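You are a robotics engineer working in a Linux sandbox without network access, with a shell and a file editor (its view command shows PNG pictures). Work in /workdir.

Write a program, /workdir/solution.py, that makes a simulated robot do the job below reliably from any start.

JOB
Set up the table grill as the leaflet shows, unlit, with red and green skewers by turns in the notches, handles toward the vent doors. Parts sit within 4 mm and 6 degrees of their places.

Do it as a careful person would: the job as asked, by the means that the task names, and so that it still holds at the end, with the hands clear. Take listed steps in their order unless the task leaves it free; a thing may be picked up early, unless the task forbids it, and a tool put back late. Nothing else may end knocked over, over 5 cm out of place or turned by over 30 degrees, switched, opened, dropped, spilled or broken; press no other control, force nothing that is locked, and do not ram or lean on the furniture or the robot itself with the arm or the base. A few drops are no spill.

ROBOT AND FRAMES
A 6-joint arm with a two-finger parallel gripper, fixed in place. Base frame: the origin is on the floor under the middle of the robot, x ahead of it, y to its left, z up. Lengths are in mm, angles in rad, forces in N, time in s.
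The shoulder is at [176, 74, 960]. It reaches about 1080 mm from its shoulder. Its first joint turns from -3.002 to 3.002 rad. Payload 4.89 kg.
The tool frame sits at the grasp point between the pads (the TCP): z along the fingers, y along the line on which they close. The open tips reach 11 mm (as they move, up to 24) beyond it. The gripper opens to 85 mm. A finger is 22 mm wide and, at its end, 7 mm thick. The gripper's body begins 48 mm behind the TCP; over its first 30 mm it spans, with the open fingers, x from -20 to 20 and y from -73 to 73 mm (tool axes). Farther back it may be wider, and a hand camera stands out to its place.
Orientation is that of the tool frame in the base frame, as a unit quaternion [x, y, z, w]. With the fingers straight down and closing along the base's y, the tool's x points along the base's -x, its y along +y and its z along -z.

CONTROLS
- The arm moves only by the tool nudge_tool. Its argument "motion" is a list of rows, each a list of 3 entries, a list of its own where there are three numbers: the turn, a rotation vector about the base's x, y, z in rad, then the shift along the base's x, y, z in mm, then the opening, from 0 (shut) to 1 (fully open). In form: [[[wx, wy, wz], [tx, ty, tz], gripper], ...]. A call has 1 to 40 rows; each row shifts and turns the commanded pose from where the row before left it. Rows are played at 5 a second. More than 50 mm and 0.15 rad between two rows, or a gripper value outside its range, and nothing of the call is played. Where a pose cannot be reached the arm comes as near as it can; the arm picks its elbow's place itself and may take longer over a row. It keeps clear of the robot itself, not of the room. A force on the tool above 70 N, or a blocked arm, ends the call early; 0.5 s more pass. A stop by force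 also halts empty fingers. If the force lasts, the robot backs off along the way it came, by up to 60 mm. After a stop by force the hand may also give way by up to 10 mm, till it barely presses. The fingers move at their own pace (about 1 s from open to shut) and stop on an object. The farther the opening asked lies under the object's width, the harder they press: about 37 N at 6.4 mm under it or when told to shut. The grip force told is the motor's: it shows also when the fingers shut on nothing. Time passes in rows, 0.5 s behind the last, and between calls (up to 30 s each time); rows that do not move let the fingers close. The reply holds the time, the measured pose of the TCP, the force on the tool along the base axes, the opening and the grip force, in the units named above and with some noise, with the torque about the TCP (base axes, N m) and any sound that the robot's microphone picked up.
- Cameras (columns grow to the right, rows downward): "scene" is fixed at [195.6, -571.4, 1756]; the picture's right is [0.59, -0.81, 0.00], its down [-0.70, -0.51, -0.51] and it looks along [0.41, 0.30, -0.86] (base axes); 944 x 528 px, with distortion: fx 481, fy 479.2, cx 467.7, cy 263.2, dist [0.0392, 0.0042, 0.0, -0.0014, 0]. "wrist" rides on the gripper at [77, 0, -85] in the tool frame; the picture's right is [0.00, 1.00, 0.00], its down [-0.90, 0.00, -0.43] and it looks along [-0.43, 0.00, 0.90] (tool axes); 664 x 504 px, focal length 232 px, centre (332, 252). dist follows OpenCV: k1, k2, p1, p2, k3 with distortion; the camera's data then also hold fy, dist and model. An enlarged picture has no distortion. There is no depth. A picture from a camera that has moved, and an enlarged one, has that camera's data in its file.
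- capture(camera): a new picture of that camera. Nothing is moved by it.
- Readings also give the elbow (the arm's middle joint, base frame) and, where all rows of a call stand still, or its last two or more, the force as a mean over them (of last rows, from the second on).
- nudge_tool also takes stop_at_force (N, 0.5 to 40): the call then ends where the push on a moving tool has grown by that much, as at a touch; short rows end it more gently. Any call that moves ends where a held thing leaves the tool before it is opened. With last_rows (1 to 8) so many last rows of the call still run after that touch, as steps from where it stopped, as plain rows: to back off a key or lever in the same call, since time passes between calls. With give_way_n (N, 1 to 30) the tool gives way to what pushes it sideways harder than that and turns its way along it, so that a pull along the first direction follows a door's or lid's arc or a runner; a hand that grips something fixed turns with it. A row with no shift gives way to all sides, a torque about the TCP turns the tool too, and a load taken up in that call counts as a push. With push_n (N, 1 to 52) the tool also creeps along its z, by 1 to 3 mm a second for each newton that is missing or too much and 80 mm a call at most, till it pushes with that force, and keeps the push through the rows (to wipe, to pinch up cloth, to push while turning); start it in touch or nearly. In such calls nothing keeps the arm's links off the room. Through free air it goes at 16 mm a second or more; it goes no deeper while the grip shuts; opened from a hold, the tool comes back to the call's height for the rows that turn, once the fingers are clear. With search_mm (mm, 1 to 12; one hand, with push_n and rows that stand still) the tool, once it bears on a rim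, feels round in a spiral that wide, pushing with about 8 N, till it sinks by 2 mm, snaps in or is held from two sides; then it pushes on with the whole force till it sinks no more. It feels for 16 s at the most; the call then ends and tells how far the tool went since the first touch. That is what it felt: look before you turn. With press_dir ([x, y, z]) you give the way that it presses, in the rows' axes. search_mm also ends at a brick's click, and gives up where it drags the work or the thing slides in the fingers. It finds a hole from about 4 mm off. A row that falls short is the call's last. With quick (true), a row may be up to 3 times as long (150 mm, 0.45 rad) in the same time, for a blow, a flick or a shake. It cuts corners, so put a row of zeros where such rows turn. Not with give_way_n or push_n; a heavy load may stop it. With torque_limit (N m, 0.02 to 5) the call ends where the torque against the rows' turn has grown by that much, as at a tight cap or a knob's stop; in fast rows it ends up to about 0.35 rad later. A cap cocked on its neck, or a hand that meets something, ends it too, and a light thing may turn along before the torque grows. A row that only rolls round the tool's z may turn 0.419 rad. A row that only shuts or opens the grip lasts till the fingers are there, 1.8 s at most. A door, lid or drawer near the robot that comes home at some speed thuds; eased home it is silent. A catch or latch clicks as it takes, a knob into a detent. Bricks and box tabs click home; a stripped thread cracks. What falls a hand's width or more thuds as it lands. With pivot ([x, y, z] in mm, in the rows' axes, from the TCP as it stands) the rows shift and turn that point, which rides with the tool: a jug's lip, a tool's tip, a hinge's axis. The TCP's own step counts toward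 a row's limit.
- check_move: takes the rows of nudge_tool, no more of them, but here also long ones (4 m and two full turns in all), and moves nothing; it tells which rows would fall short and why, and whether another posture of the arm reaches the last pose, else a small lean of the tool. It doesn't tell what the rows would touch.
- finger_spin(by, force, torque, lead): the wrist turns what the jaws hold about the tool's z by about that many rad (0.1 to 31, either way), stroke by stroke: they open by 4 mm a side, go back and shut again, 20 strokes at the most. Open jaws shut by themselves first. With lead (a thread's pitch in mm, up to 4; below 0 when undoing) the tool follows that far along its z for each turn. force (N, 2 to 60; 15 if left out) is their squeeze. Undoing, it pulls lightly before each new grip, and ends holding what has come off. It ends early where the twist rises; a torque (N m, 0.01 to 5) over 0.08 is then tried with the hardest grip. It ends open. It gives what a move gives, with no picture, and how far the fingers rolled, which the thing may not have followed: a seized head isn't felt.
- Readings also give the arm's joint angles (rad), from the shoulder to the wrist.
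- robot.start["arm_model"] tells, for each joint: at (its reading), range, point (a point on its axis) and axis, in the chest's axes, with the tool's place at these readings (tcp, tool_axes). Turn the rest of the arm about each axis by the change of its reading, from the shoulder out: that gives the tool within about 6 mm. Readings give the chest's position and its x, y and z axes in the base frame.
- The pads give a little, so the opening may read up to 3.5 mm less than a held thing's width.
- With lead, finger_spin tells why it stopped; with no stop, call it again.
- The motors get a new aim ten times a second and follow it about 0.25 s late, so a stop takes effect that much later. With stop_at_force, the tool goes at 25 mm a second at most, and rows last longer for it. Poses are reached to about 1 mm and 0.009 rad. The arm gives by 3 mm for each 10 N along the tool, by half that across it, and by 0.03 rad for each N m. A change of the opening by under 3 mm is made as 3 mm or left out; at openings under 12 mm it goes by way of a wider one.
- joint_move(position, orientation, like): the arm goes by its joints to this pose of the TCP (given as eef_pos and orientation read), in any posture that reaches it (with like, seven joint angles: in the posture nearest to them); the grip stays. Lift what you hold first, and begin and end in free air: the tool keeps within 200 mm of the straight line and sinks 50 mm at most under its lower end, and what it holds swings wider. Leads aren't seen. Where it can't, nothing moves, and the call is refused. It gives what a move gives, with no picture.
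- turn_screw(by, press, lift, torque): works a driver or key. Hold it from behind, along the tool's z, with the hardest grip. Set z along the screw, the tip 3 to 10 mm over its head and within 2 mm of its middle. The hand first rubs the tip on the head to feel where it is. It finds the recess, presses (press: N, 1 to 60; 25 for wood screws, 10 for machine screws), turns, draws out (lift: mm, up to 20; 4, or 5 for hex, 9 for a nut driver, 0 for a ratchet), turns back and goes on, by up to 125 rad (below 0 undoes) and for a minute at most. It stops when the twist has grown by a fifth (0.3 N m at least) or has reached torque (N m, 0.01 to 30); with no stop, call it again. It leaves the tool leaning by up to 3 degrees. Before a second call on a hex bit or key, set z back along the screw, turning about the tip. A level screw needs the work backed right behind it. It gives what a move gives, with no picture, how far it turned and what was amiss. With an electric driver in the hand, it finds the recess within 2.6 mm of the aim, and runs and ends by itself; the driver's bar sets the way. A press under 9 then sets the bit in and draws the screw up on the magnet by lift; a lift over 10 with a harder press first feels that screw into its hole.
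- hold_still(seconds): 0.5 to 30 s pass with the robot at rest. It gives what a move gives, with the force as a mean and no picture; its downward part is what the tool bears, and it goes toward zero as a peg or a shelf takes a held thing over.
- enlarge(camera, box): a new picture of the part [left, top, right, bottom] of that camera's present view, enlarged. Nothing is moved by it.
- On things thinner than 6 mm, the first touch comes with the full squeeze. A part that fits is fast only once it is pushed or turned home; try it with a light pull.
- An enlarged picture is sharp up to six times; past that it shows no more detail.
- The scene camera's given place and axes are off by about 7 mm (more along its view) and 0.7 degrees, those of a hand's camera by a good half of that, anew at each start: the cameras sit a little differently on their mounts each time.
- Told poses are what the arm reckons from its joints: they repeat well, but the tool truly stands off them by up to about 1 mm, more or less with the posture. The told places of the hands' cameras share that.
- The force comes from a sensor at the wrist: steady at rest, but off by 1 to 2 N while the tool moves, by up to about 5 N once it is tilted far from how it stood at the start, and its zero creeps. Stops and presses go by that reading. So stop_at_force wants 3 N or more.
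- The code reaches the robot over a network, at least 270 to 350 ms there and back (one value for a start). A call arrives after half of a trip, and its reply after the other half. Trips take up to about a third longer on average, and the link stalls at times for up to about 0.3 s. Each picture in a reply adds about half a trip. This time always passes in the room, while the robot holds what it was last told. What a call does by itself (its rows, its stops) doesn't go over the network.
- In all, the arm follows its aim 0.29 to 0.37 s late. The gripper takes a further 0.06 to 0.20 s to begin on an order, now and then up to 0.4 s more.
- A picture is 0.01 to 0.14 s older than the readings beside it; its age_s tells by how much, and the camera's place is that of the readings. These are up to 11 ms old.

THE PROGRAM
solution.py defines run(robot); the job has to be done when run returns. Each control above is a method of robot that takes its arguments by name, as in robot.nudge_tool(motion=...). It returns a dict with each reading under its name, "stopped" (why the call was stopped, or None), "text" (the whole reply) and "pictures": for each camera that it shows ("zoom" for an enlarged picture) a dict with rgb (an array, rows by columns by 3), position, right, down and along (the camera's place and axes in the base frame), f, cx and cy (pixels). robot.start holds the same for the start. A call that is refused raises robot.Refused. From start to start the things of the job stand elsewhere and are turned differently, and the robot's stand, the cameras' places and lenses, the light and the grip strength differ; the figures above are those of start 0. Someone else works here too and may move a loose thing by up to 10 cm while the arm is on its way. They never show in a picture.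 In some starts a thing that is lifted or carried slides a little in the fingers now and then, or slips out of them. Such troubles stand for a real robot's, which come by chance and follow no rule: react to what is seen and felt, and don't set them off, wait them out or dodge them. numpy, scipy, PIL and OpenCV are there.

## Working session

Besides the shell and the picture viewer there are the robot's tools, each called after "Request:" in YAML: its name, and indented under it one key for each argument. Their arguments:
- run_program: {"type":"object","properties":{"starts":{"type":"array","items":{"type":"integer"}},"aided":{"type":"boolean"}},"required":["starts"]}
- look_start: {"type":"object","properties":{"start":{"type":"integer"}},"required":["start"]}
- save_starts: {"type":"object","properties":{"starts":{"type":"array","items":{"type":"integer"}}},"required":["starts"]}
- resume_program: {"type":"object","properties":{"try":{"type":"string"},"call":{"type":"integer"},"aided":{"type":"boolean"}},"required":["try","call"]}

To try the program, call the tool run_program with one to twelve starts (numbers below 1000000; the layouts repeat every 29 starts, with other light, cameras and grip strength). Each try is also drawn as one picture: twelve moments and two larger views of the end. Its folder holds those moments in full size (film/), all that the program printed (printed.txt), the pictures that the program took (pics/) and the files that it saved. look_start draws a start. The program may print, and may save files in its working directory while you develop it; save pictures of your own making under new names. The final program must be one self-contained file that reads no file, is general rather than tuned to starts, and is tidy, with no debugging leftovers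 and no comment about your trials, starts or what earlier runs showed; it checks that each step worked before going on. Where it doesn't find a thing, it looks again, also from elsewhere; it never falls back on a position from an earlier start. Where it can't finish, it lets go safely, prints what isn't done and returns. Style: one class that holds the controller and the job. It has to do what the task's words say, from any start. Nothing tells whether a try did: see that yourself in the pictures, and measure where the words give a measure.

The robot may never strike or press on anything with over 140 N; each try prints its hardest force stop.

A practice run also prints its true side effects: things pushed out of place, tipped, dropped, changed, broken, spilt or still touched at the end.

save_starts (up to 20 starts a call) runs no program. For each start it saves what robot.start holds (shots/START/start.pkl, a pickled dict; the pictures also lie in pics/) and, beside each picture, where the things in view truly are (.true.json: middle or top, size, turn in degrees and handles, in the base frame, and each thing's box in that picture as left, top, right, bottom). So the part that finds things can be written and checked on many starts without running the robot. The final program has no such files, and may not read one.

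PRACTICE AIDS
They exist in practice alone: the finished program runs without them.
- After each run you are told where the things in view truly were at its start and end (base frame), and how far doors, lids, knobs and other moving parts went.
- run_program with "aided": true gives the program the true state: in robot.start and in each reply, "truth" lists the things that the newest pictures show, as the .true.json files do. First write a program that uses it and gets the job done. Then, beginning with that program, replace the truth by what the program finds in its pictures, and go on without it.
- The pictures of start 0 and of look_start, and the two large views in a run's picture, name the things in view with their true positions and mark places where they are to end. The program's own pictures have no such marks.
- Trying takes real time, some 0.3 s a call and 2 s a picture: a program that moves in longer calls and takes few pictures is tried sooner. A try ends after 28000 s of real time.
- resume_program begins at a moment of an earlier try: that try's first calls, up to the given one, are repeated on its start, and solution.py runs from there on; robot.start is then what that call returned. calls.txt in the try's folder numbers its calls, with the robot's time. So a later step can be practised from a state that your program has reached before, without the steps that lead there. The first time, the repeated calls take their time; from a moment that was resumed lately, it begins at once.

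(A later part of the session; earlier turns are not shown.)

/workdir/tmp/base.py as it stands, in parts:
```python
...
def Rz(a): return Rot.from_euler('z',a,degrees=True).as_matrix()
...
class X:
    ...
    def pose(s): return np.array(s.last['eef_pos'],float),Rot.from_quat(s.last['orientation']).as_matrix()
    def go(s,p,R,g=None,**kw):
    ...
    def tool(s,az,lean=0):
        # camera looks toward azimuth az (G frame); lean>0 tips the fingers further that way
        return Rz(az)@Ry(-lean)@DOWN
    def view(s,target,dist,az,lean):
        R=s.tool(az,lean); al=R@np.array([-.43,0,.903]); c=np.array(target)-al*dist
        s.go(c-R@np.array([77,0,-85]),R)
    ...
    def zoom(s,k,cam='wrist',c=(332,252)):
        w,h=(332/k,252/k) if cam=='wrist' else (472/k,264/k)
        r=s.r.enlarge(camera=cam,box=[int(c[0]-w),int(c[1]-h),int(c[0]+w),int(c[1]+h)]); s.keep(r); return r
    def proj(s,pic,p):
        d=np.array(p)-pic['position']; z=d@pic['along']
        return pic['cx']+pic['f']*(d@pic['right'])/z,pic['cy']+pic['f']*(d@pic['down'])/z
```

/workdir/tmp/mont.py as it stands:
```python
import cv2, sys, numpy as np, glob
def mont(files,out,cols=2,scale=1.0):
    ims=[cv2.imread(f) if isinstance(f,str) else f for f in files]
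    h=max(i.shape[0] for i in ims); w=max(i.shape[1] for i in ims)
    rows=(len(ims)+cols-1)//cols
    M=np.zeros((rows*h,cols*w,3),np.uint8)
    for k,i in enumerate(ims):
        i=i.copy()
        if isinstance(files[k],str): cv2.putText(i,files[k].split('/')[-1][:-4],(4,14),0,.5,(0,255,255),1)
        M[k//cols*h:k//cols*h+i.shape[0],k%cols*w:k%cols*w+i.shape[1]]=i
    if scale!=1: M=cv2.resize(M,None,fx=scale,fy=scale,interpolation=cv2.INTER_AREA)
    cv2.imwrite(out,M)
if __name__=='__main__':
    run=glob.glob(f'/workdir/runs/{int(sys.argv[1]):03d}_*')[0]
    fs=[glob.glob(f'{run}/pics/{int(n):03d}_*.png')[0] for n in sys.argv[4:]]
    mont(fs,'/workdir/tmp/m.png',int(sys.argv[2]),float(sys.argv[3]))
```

View /workdir/tmp/a.png

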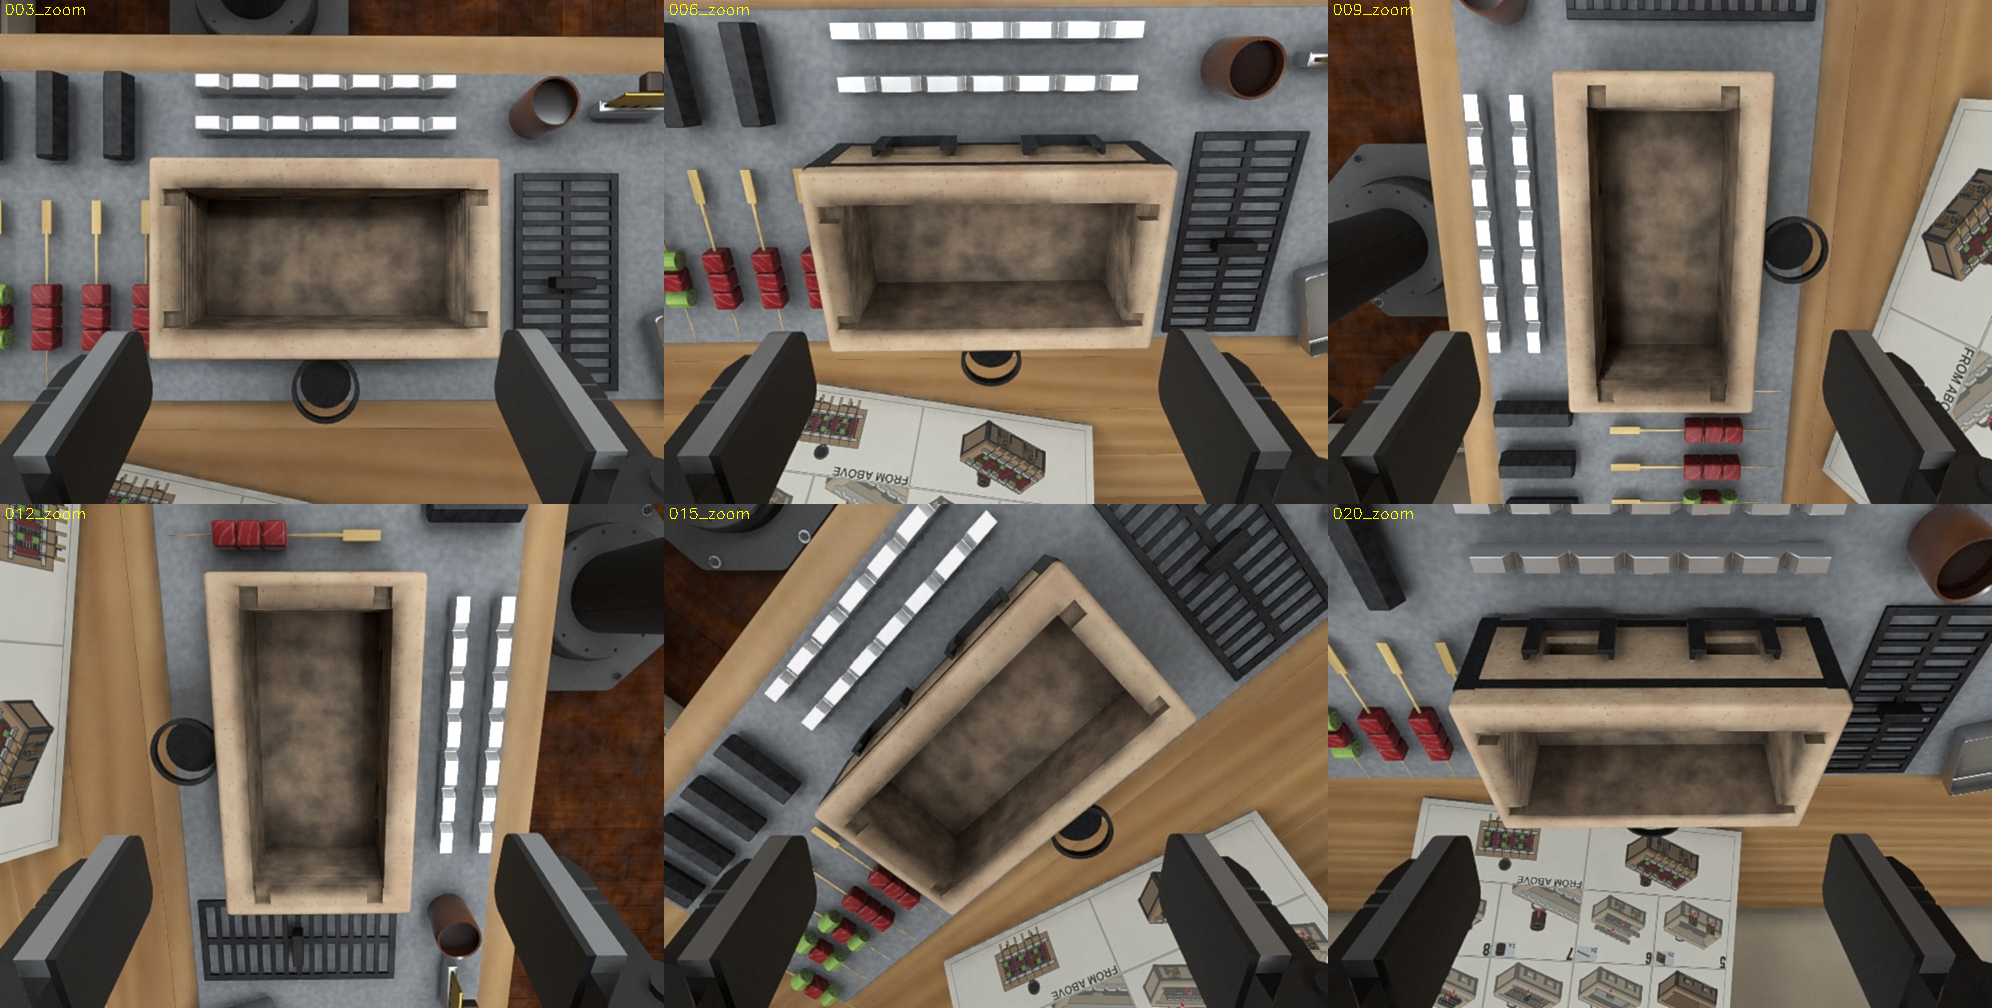

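View /workdir/tmp/b.png

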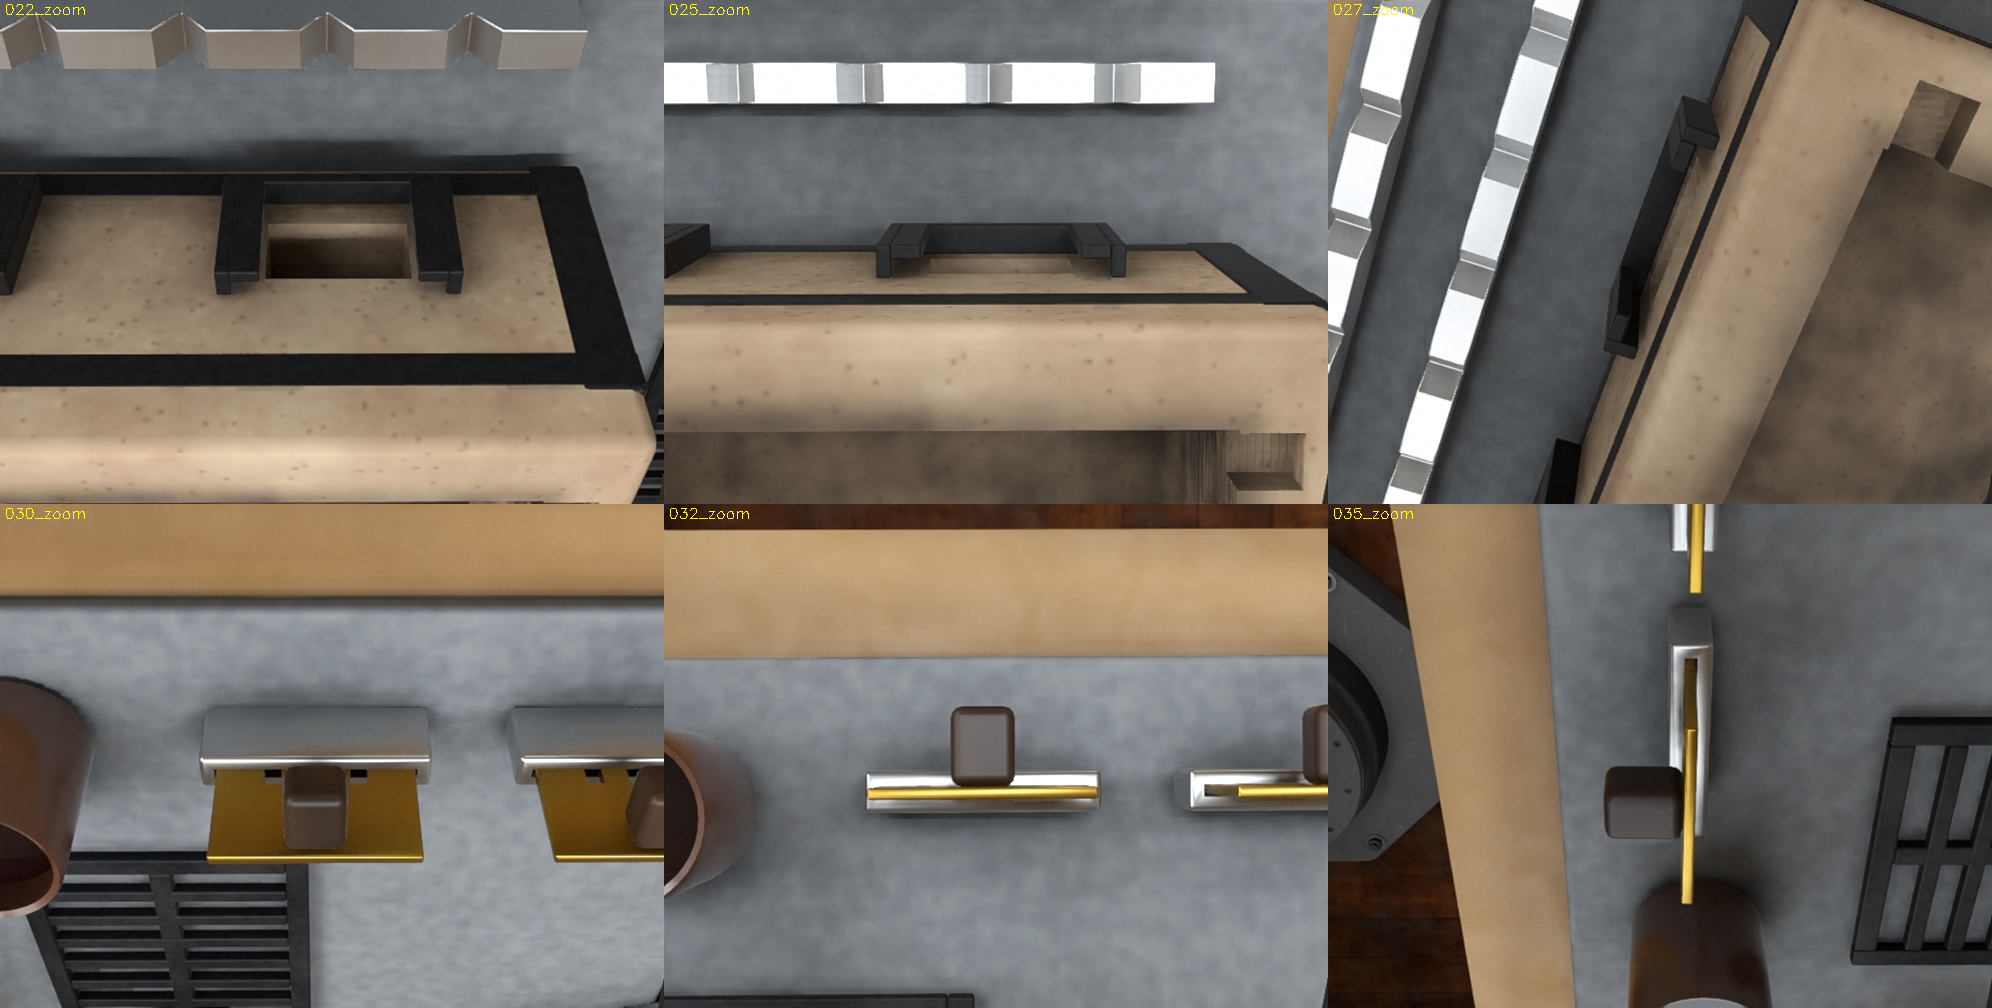

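View /workdir/tmp/m.png

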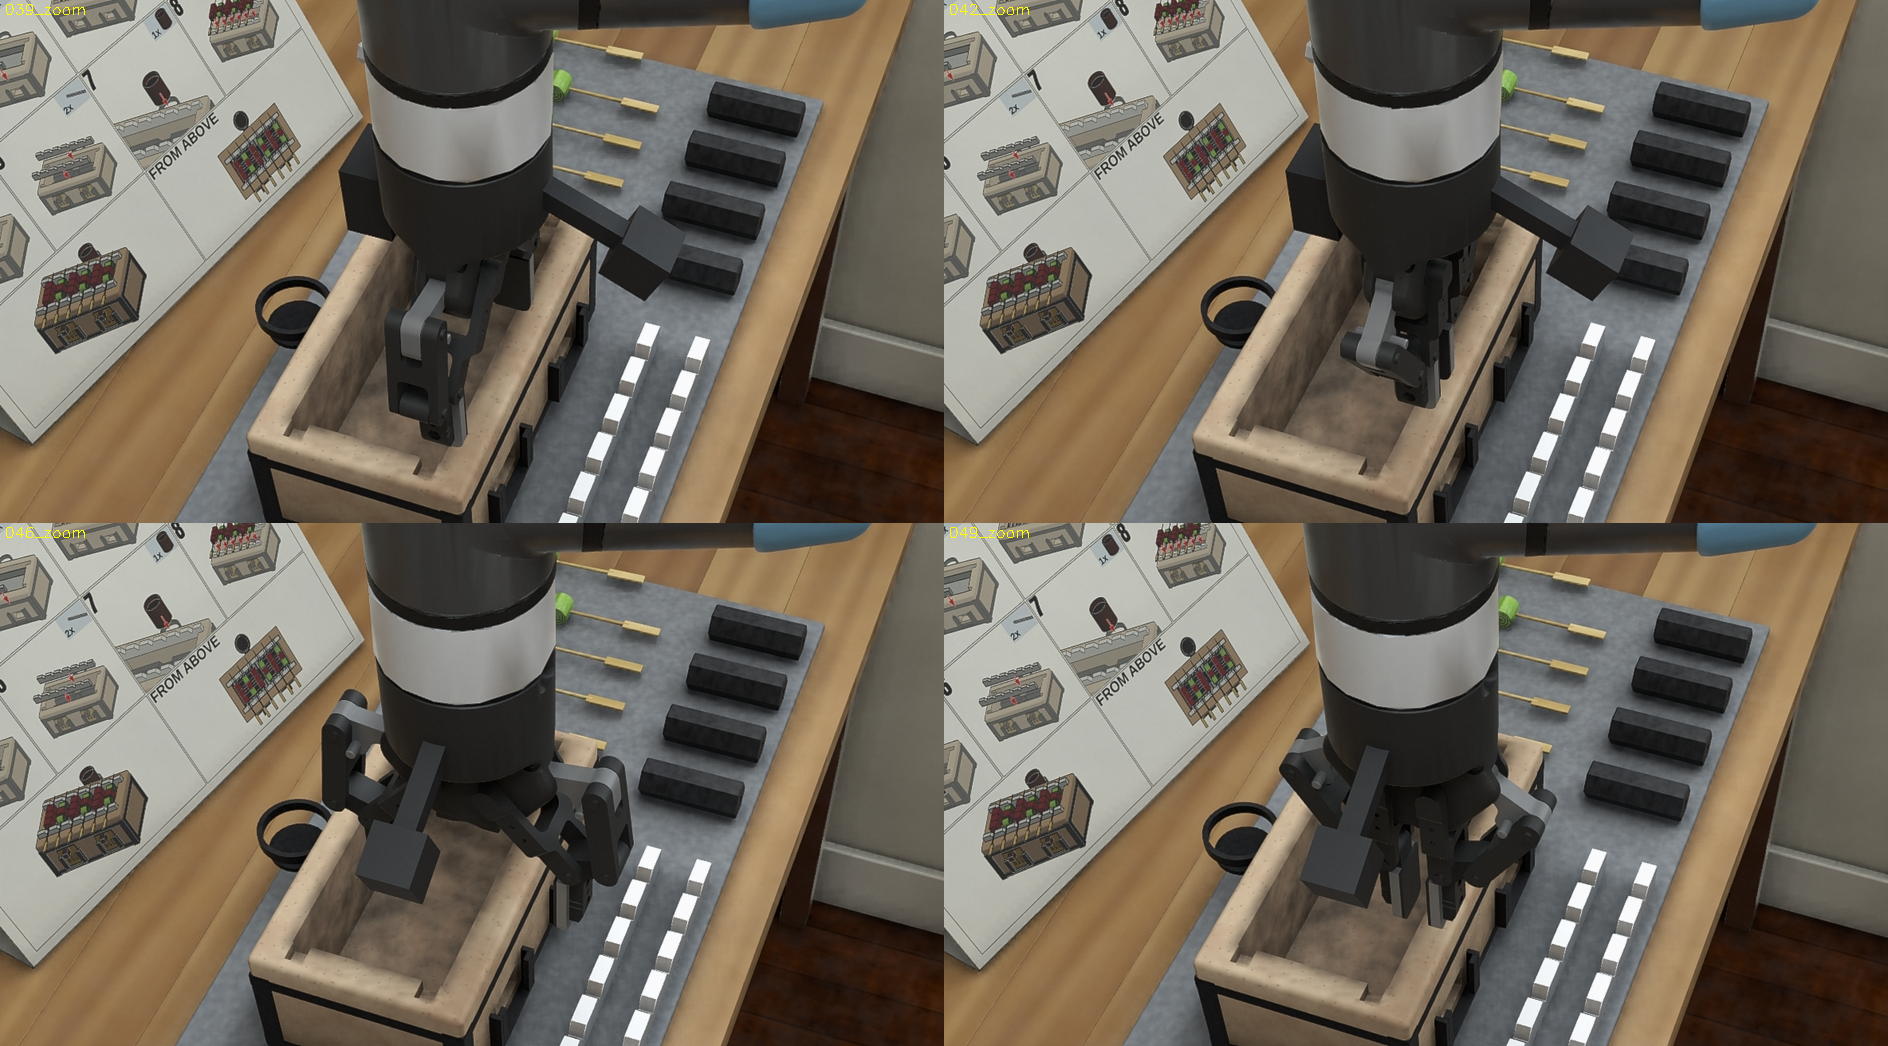

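```bash
cd /workdir; cat tmp/base.py > solution.py; cat >> solution.py <<'E'
def run(robot):
    x=X(robot)
    x.go([0,-250,330],x.tool(90))
    def seq(name,t,views):
        for az,lean,d,k in views:
            x.view(t,d,az,lean); x.zoom(k); print(name,az,lean,len(x.log))
    # leaflet
    x.view([0,230,130],330,90,15); x.zoom(1.5)
    for c in [(230,160),(330,160),(430,160),(230,250),(330,250),(430,250),(230,330),(330,330),(430,330)]:
        x.zoom(5,c=c)
    x.go([0,-50,330],x.tool(90))
    seq('ring',[0,80,70],[(90,-25,290,5),(0,0,290,5),(0,25,290,5),(150,10,290,5)])
    seq('skewer',[270,10,10],[(180,-20,300,3),(180,20,300,3),(90,0,300,3)])
    seq('log',[295,-160,10],[(90,25,280,4),(90,-25,280,4),(170,10,280,4)])
    seq('rail',[0,-170,10],[(90,30,300,2.2),(90,-25,320,2.2)])
    seq('pot',[-204,-165,30],[(90,25,270,5),(90,-25,270,5),(0,10,270,5)])
    seq('grate',[-240,0,10],[(0,-20,300,2.2),(0,20,300,2.2),(90,15,300,2.2),(90,-20,300,2.2)])
    seq('pan',[-435,49,10],[(110,0,300,2.2),(110,25,300,2.2),(170,15,300,2.2),(60,15,300,2.2)])
    x.go([-340,-250,250],x.tool(90))
    seq('door',[-340,-180,25],[(90,45,280,4),(150,30,280,4)])
    x.go([-200,-250,300],x.tool(90))
    seq('front',[0,-108,50],[(90,45,300,2.2)])
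    x.go([0,-300,300],x.tool(90))
    sc=robot.start['pictures']['scene']
    for R in (x.tool(0,45)@Rz(90),x.tool(0,45)):
      for g in (1,0.15):
        x.go([-100,-200,350],R,g)
        x.go([-100,-200,350],R,g)
        x.zoom(4,'scene',x.proj(sc,np.array(x.last['eef_pos'])-x.pose()[1][:,2]*50))
    x.zoom(2,c=(332,370))
    x.go([-100,-200,350],R,1);x.go([-100,-200,350],R,1)
    x.zoom(1.5,c=(332,330))
    pickle.dump(x.log,open('log.pkl','wb'))
E
```

```text
(no output)
```

Request:
run_program:
  starts: [3]
  aided: true

```text
start 3: the program ran to its end; ended at 133 s after 84 calls; force stops 0; side effects: none; picture: runs/005_start3/film.png
truly, at the start (base frame, mm): table grill middle [580.0, -339.0, 803.0], turned -135.0 degrees; ash pan middle [922.0, -66.0, 759.0], turned -117.0 degrees; fire grate middle [750.0, -170.0, 759.0], turned -45.0 degrees; glaze pot middle [608.0, -78.0, 774.0], turned -135.0 degrees; charcoal log middle [325.0, -368.0, 761.0], turned -174.0 degrees; charcoal log middle [280.0, -413.0, 761.0], turned -174.0 degrees; charcoal log middle [235.0, -458.0, 761.0], turned -174.0 degrees; charcoal log middle [190.0, -503.0, 761.0], turned -174.0 degrees; vent door middle [724.0, 61.0, 775.0], turned -135.0 degrees; vent door middle [661.0, -3.0, 775.0], turned -135.0 degrees; notched rail middle [443.0, -203.0, 759.0], turned -135.0 degrees; notched rail middle [472.0, -231.0, 759.0], turned -135.0 degrees; tuna skewer middle [465.0, -471.0, 758.0], turned -135.0 degrees; leek skewer middle [363.0, -573.0, 758.0], turned -135.0 degrees; tuna skewer middle [431.0, -505.0, 758.0], turned -135.0 degrees; leek skewer middle [329.0, -607.0, 758.0], turned -135.0 degrees
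truly, at the end (base frame, mm): table grill middle [580.0, -339.0, 803.0], turned -135.0 degrees; ash pan middle [922.0, -66.0, 759.0], turned -117.0 degrees; fire grate middle [750.0, -170.0, 759.0], turned -45.0 degrees; glaze pot middle [608.0, -78.0, 774.0], turned -135.0 degrees; charcoal log middle [325.0, -368.0, 761.0], turned -174.0 degrees; charcoal log middle [280.0, -413.0, 761.0], turned -174.0 degrees; charcoal log middle [235.0, -458.0, 761.0], turned -174.0 degrees; charcoal log middle [190.0, -503.0, 761.0], turned -174.0 degrees; vent door middle [724.0, 61.0, 775.0], turned -135.0 degrees; vent door middle [661.0, -3.0, 775.0], turned -135.0 degrees; notched rail middle [443.0, -203.0, 759.0], turned -135.0 degrees; notched rail middle [472.0, -231.0, 759.0], turned -135.0 degrees; leek skewer middle [363.0, -573.0, 758.0], turned -135.0 degrees; leek skewer middle [329.0, -607.0, 758.0], turned -135.0 degrees; tuna skewer middle [397.0, -539.0, 758.0], turned -135.0 degrees; leek skewer middle [312.0, -672.0, 758.0], turned -133.0 degrees
-0.06 -0.15  0.1 ] None [] [-0.054, 0.888, 0.0, 0.885, 1.861, 1.82, 1.243] 85.1 [0.6, -1.0, 0.4]
pan 60 15 33
go [-339.8 -249.5  250.2] err [ 0.2 -0.5  0.2] [-0.38  0.28 -0.28] None [] [-0.094, 0.25, 0.0, 1.662, 1.908, 1.578, 0.696] 85.1 [0.6, -0.7, 0.1]
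go [-340.  -328.6  112.7] err [ 0.6 -0.5 -0.3] [-0.05  0.1   0.04] None [] [0.278, 0.475, 0.0, 2.197, 3.126, 2.236, 0.902] 85.1 [1.4, -1.5, 1.1]
door 90 45 34
go [-234.5 -240.7  148.8] err [-0.2 -0.2  0.1] [ 0.11 -0.05  0.14] None [] [-0.428, 0.126, 0.0, 2.381, 2.925, 1.244, -0.623] 85.1 [0.7, 0.1, 0.1]
door 150 30 35
go [-200.  -250.2  300. ] err [-0.1  0.2  0. ] [0.26 0.02 0.08] None [] [-0.325, -0.033, 0.0, 1.848, 1.813, 1.567, 0.459] 85.1 [0.6, -0.7, 0.2]
go [ -31.2 -271.5  169.3] err [25.4 18.7 24.6] [ 5.13  5.1  -0.1 ] None [] [-0.658, -0.206, 0.0, 2.77, 3.22, 1.649, 0.101] 85.1 [0.8, -0.6, 0.7]
front 90 45 36
go [  -0.6 -300.8  299.1] err [-0.2  1.  -0.9] [-0.21  0.09 -0.03] None [] [-0.801, -0.449, 0.0, 2.157, 1.712, 1.574, -0.016] 85.1 [0.6, -0.7, -0.4]
go [ -78.5 -218.8  338.9] err [-28.5  -1.9 -11.1] [10.13 10.2  34.35] None [] [-0.237, -0.012, 0.0, 1.845, 1.653, 2.293, 3.058] 85.1 [-0.1, -1.2, 0.3]
go [ -78.2 -217.8  338.8] err [-28.   -2.8 -11.2] [10.08  9.79 34.02] None [] [-0.239, -0.012, 0.0, 1.845, 1.656, 2.293, 3.063] 85.1 [-0.4, -1.4, 0.2]
go [ -77.4 -217.4  339.7] err [-28.3  -3.7 -10.3] [ 9.95  9.78 34.18] None [] [-0.241, -0.012, 0.0, 1.845, 1.656, 2.293, 3.06] 13.2 [0.1, -1.3, 0.7]
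go [ -77.7 -216.4  339.6] err [-27.4  -4.1 -10.4] [ 9.95  9.78 34.18] None [] [-0.243, -0.01, 0.0, 1.843, 1.658, 2.295, 3.06] 13.2 [-0.2, -1.8, 1.3]
go [ -99.2 -199.9  349.9] err [-0.5 -0.6 -0.1] [-0.01  0.14 -0.35] None [] [-0.25, 0.188, 0.0, 1.545, 1.253, 2.222, 2.278] 85.1 [-1.2, -1.5, 0.5]
go [ -99.2 -200.   349.9] err [-0.6 -0.5 -0.1] [-0.04  0.08 -0.49] None [] [-0.25, 0.187, 0.0, 1.545, 1.253, 2.222, 2.279] 85.1 [-0.9, -1.5, 0.7]
go [-100.7 -199.8  350.3] err [0.6 0.4 0.3] [-0.1   0.08  0.36] None [] [-0.246, 0.185, 0.0, 1.546, 1.26, 2.227, 2.267] 24.4 [-0.4, -2.0, 0.6]
go [-100.7 -199.8  350.1] err [0.6 0.4 0.1] [ 0.39 -0.2  -0.07] None [] [-0.25, 0.185, 0.0, 1.545, 1.262, 2.218, 2.267] 12.5 [-0.6, -1.6, 0.8]
go [ -99.4 -200.7  350.1] err [-0.9  0.1  0.1] [-0.06  0.05  0.08] None [] [-0.248, 0.183, 0.0, 1.548, 1.258, 2.224, 2.272] 85.1 [-0.3, -1.3, 1.0]
go [-100.  -199.8  350.1] err [ 0.1 -0.1  0.1] [-0.06  0.05  0.08] None [] [-0.248, 0.187, 0.0, 1.546, 1.258, 2.224, 2.272] 85.1 [-0.7, -1.5, 1.1]
```

```bash
cd /workdir; ls runs; ls runs/005*/pics/*.png | xargs -n1 basename | tr '\n' ' '
```

```text
002_start0
004_start3
005_start3
000_scene.png 000_wrist.png 004_zoom.png 005_zoom.png 006_zoom.png 007_zoom.png 008_zoom.png 009_zoom.png 010_zoom.png 011_zoom.png 012_zoom.png 013_zoom.png 017_zoom.png 020_zoom.png 022_zoom.png 025_zoom.png 027_zoom.png 030_zoom.png 033_zoom.png 035_zoom.png 038_zoom.png 040_zoom.png 043_zoom.png 045_zoom.png 048_zoom.png 050_zoom.png 053_zoom.png 055_zoom.png 058_zoom.png 060_zoom.png 063_zoom.png 065_zoom.png 068_zoom.png 070_zoom.png 073_zoom.png 077_zoom.png 079_zoom.png 083_zoom.png 088_zoom.png 091_zoom.png 095_zoom.png 098_zoom.png 099_zoom.png 103_zoom.png 
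```

```bash
cd /workdir; python3 tmp/mont.py 5 3 1 17 20 22 25 27 30 33 35 38 40 43 45; cp tmp/m.png tmp/a.png;  python3 tmp/mont.py 5 3 1 48 50 53 55 58 60 63 65 68 70 77 79; cp tmp/m.png tmp/b.png; python3 tmp/mont.py 5 3 1 4 5 6 
```

```text
(no output)
```

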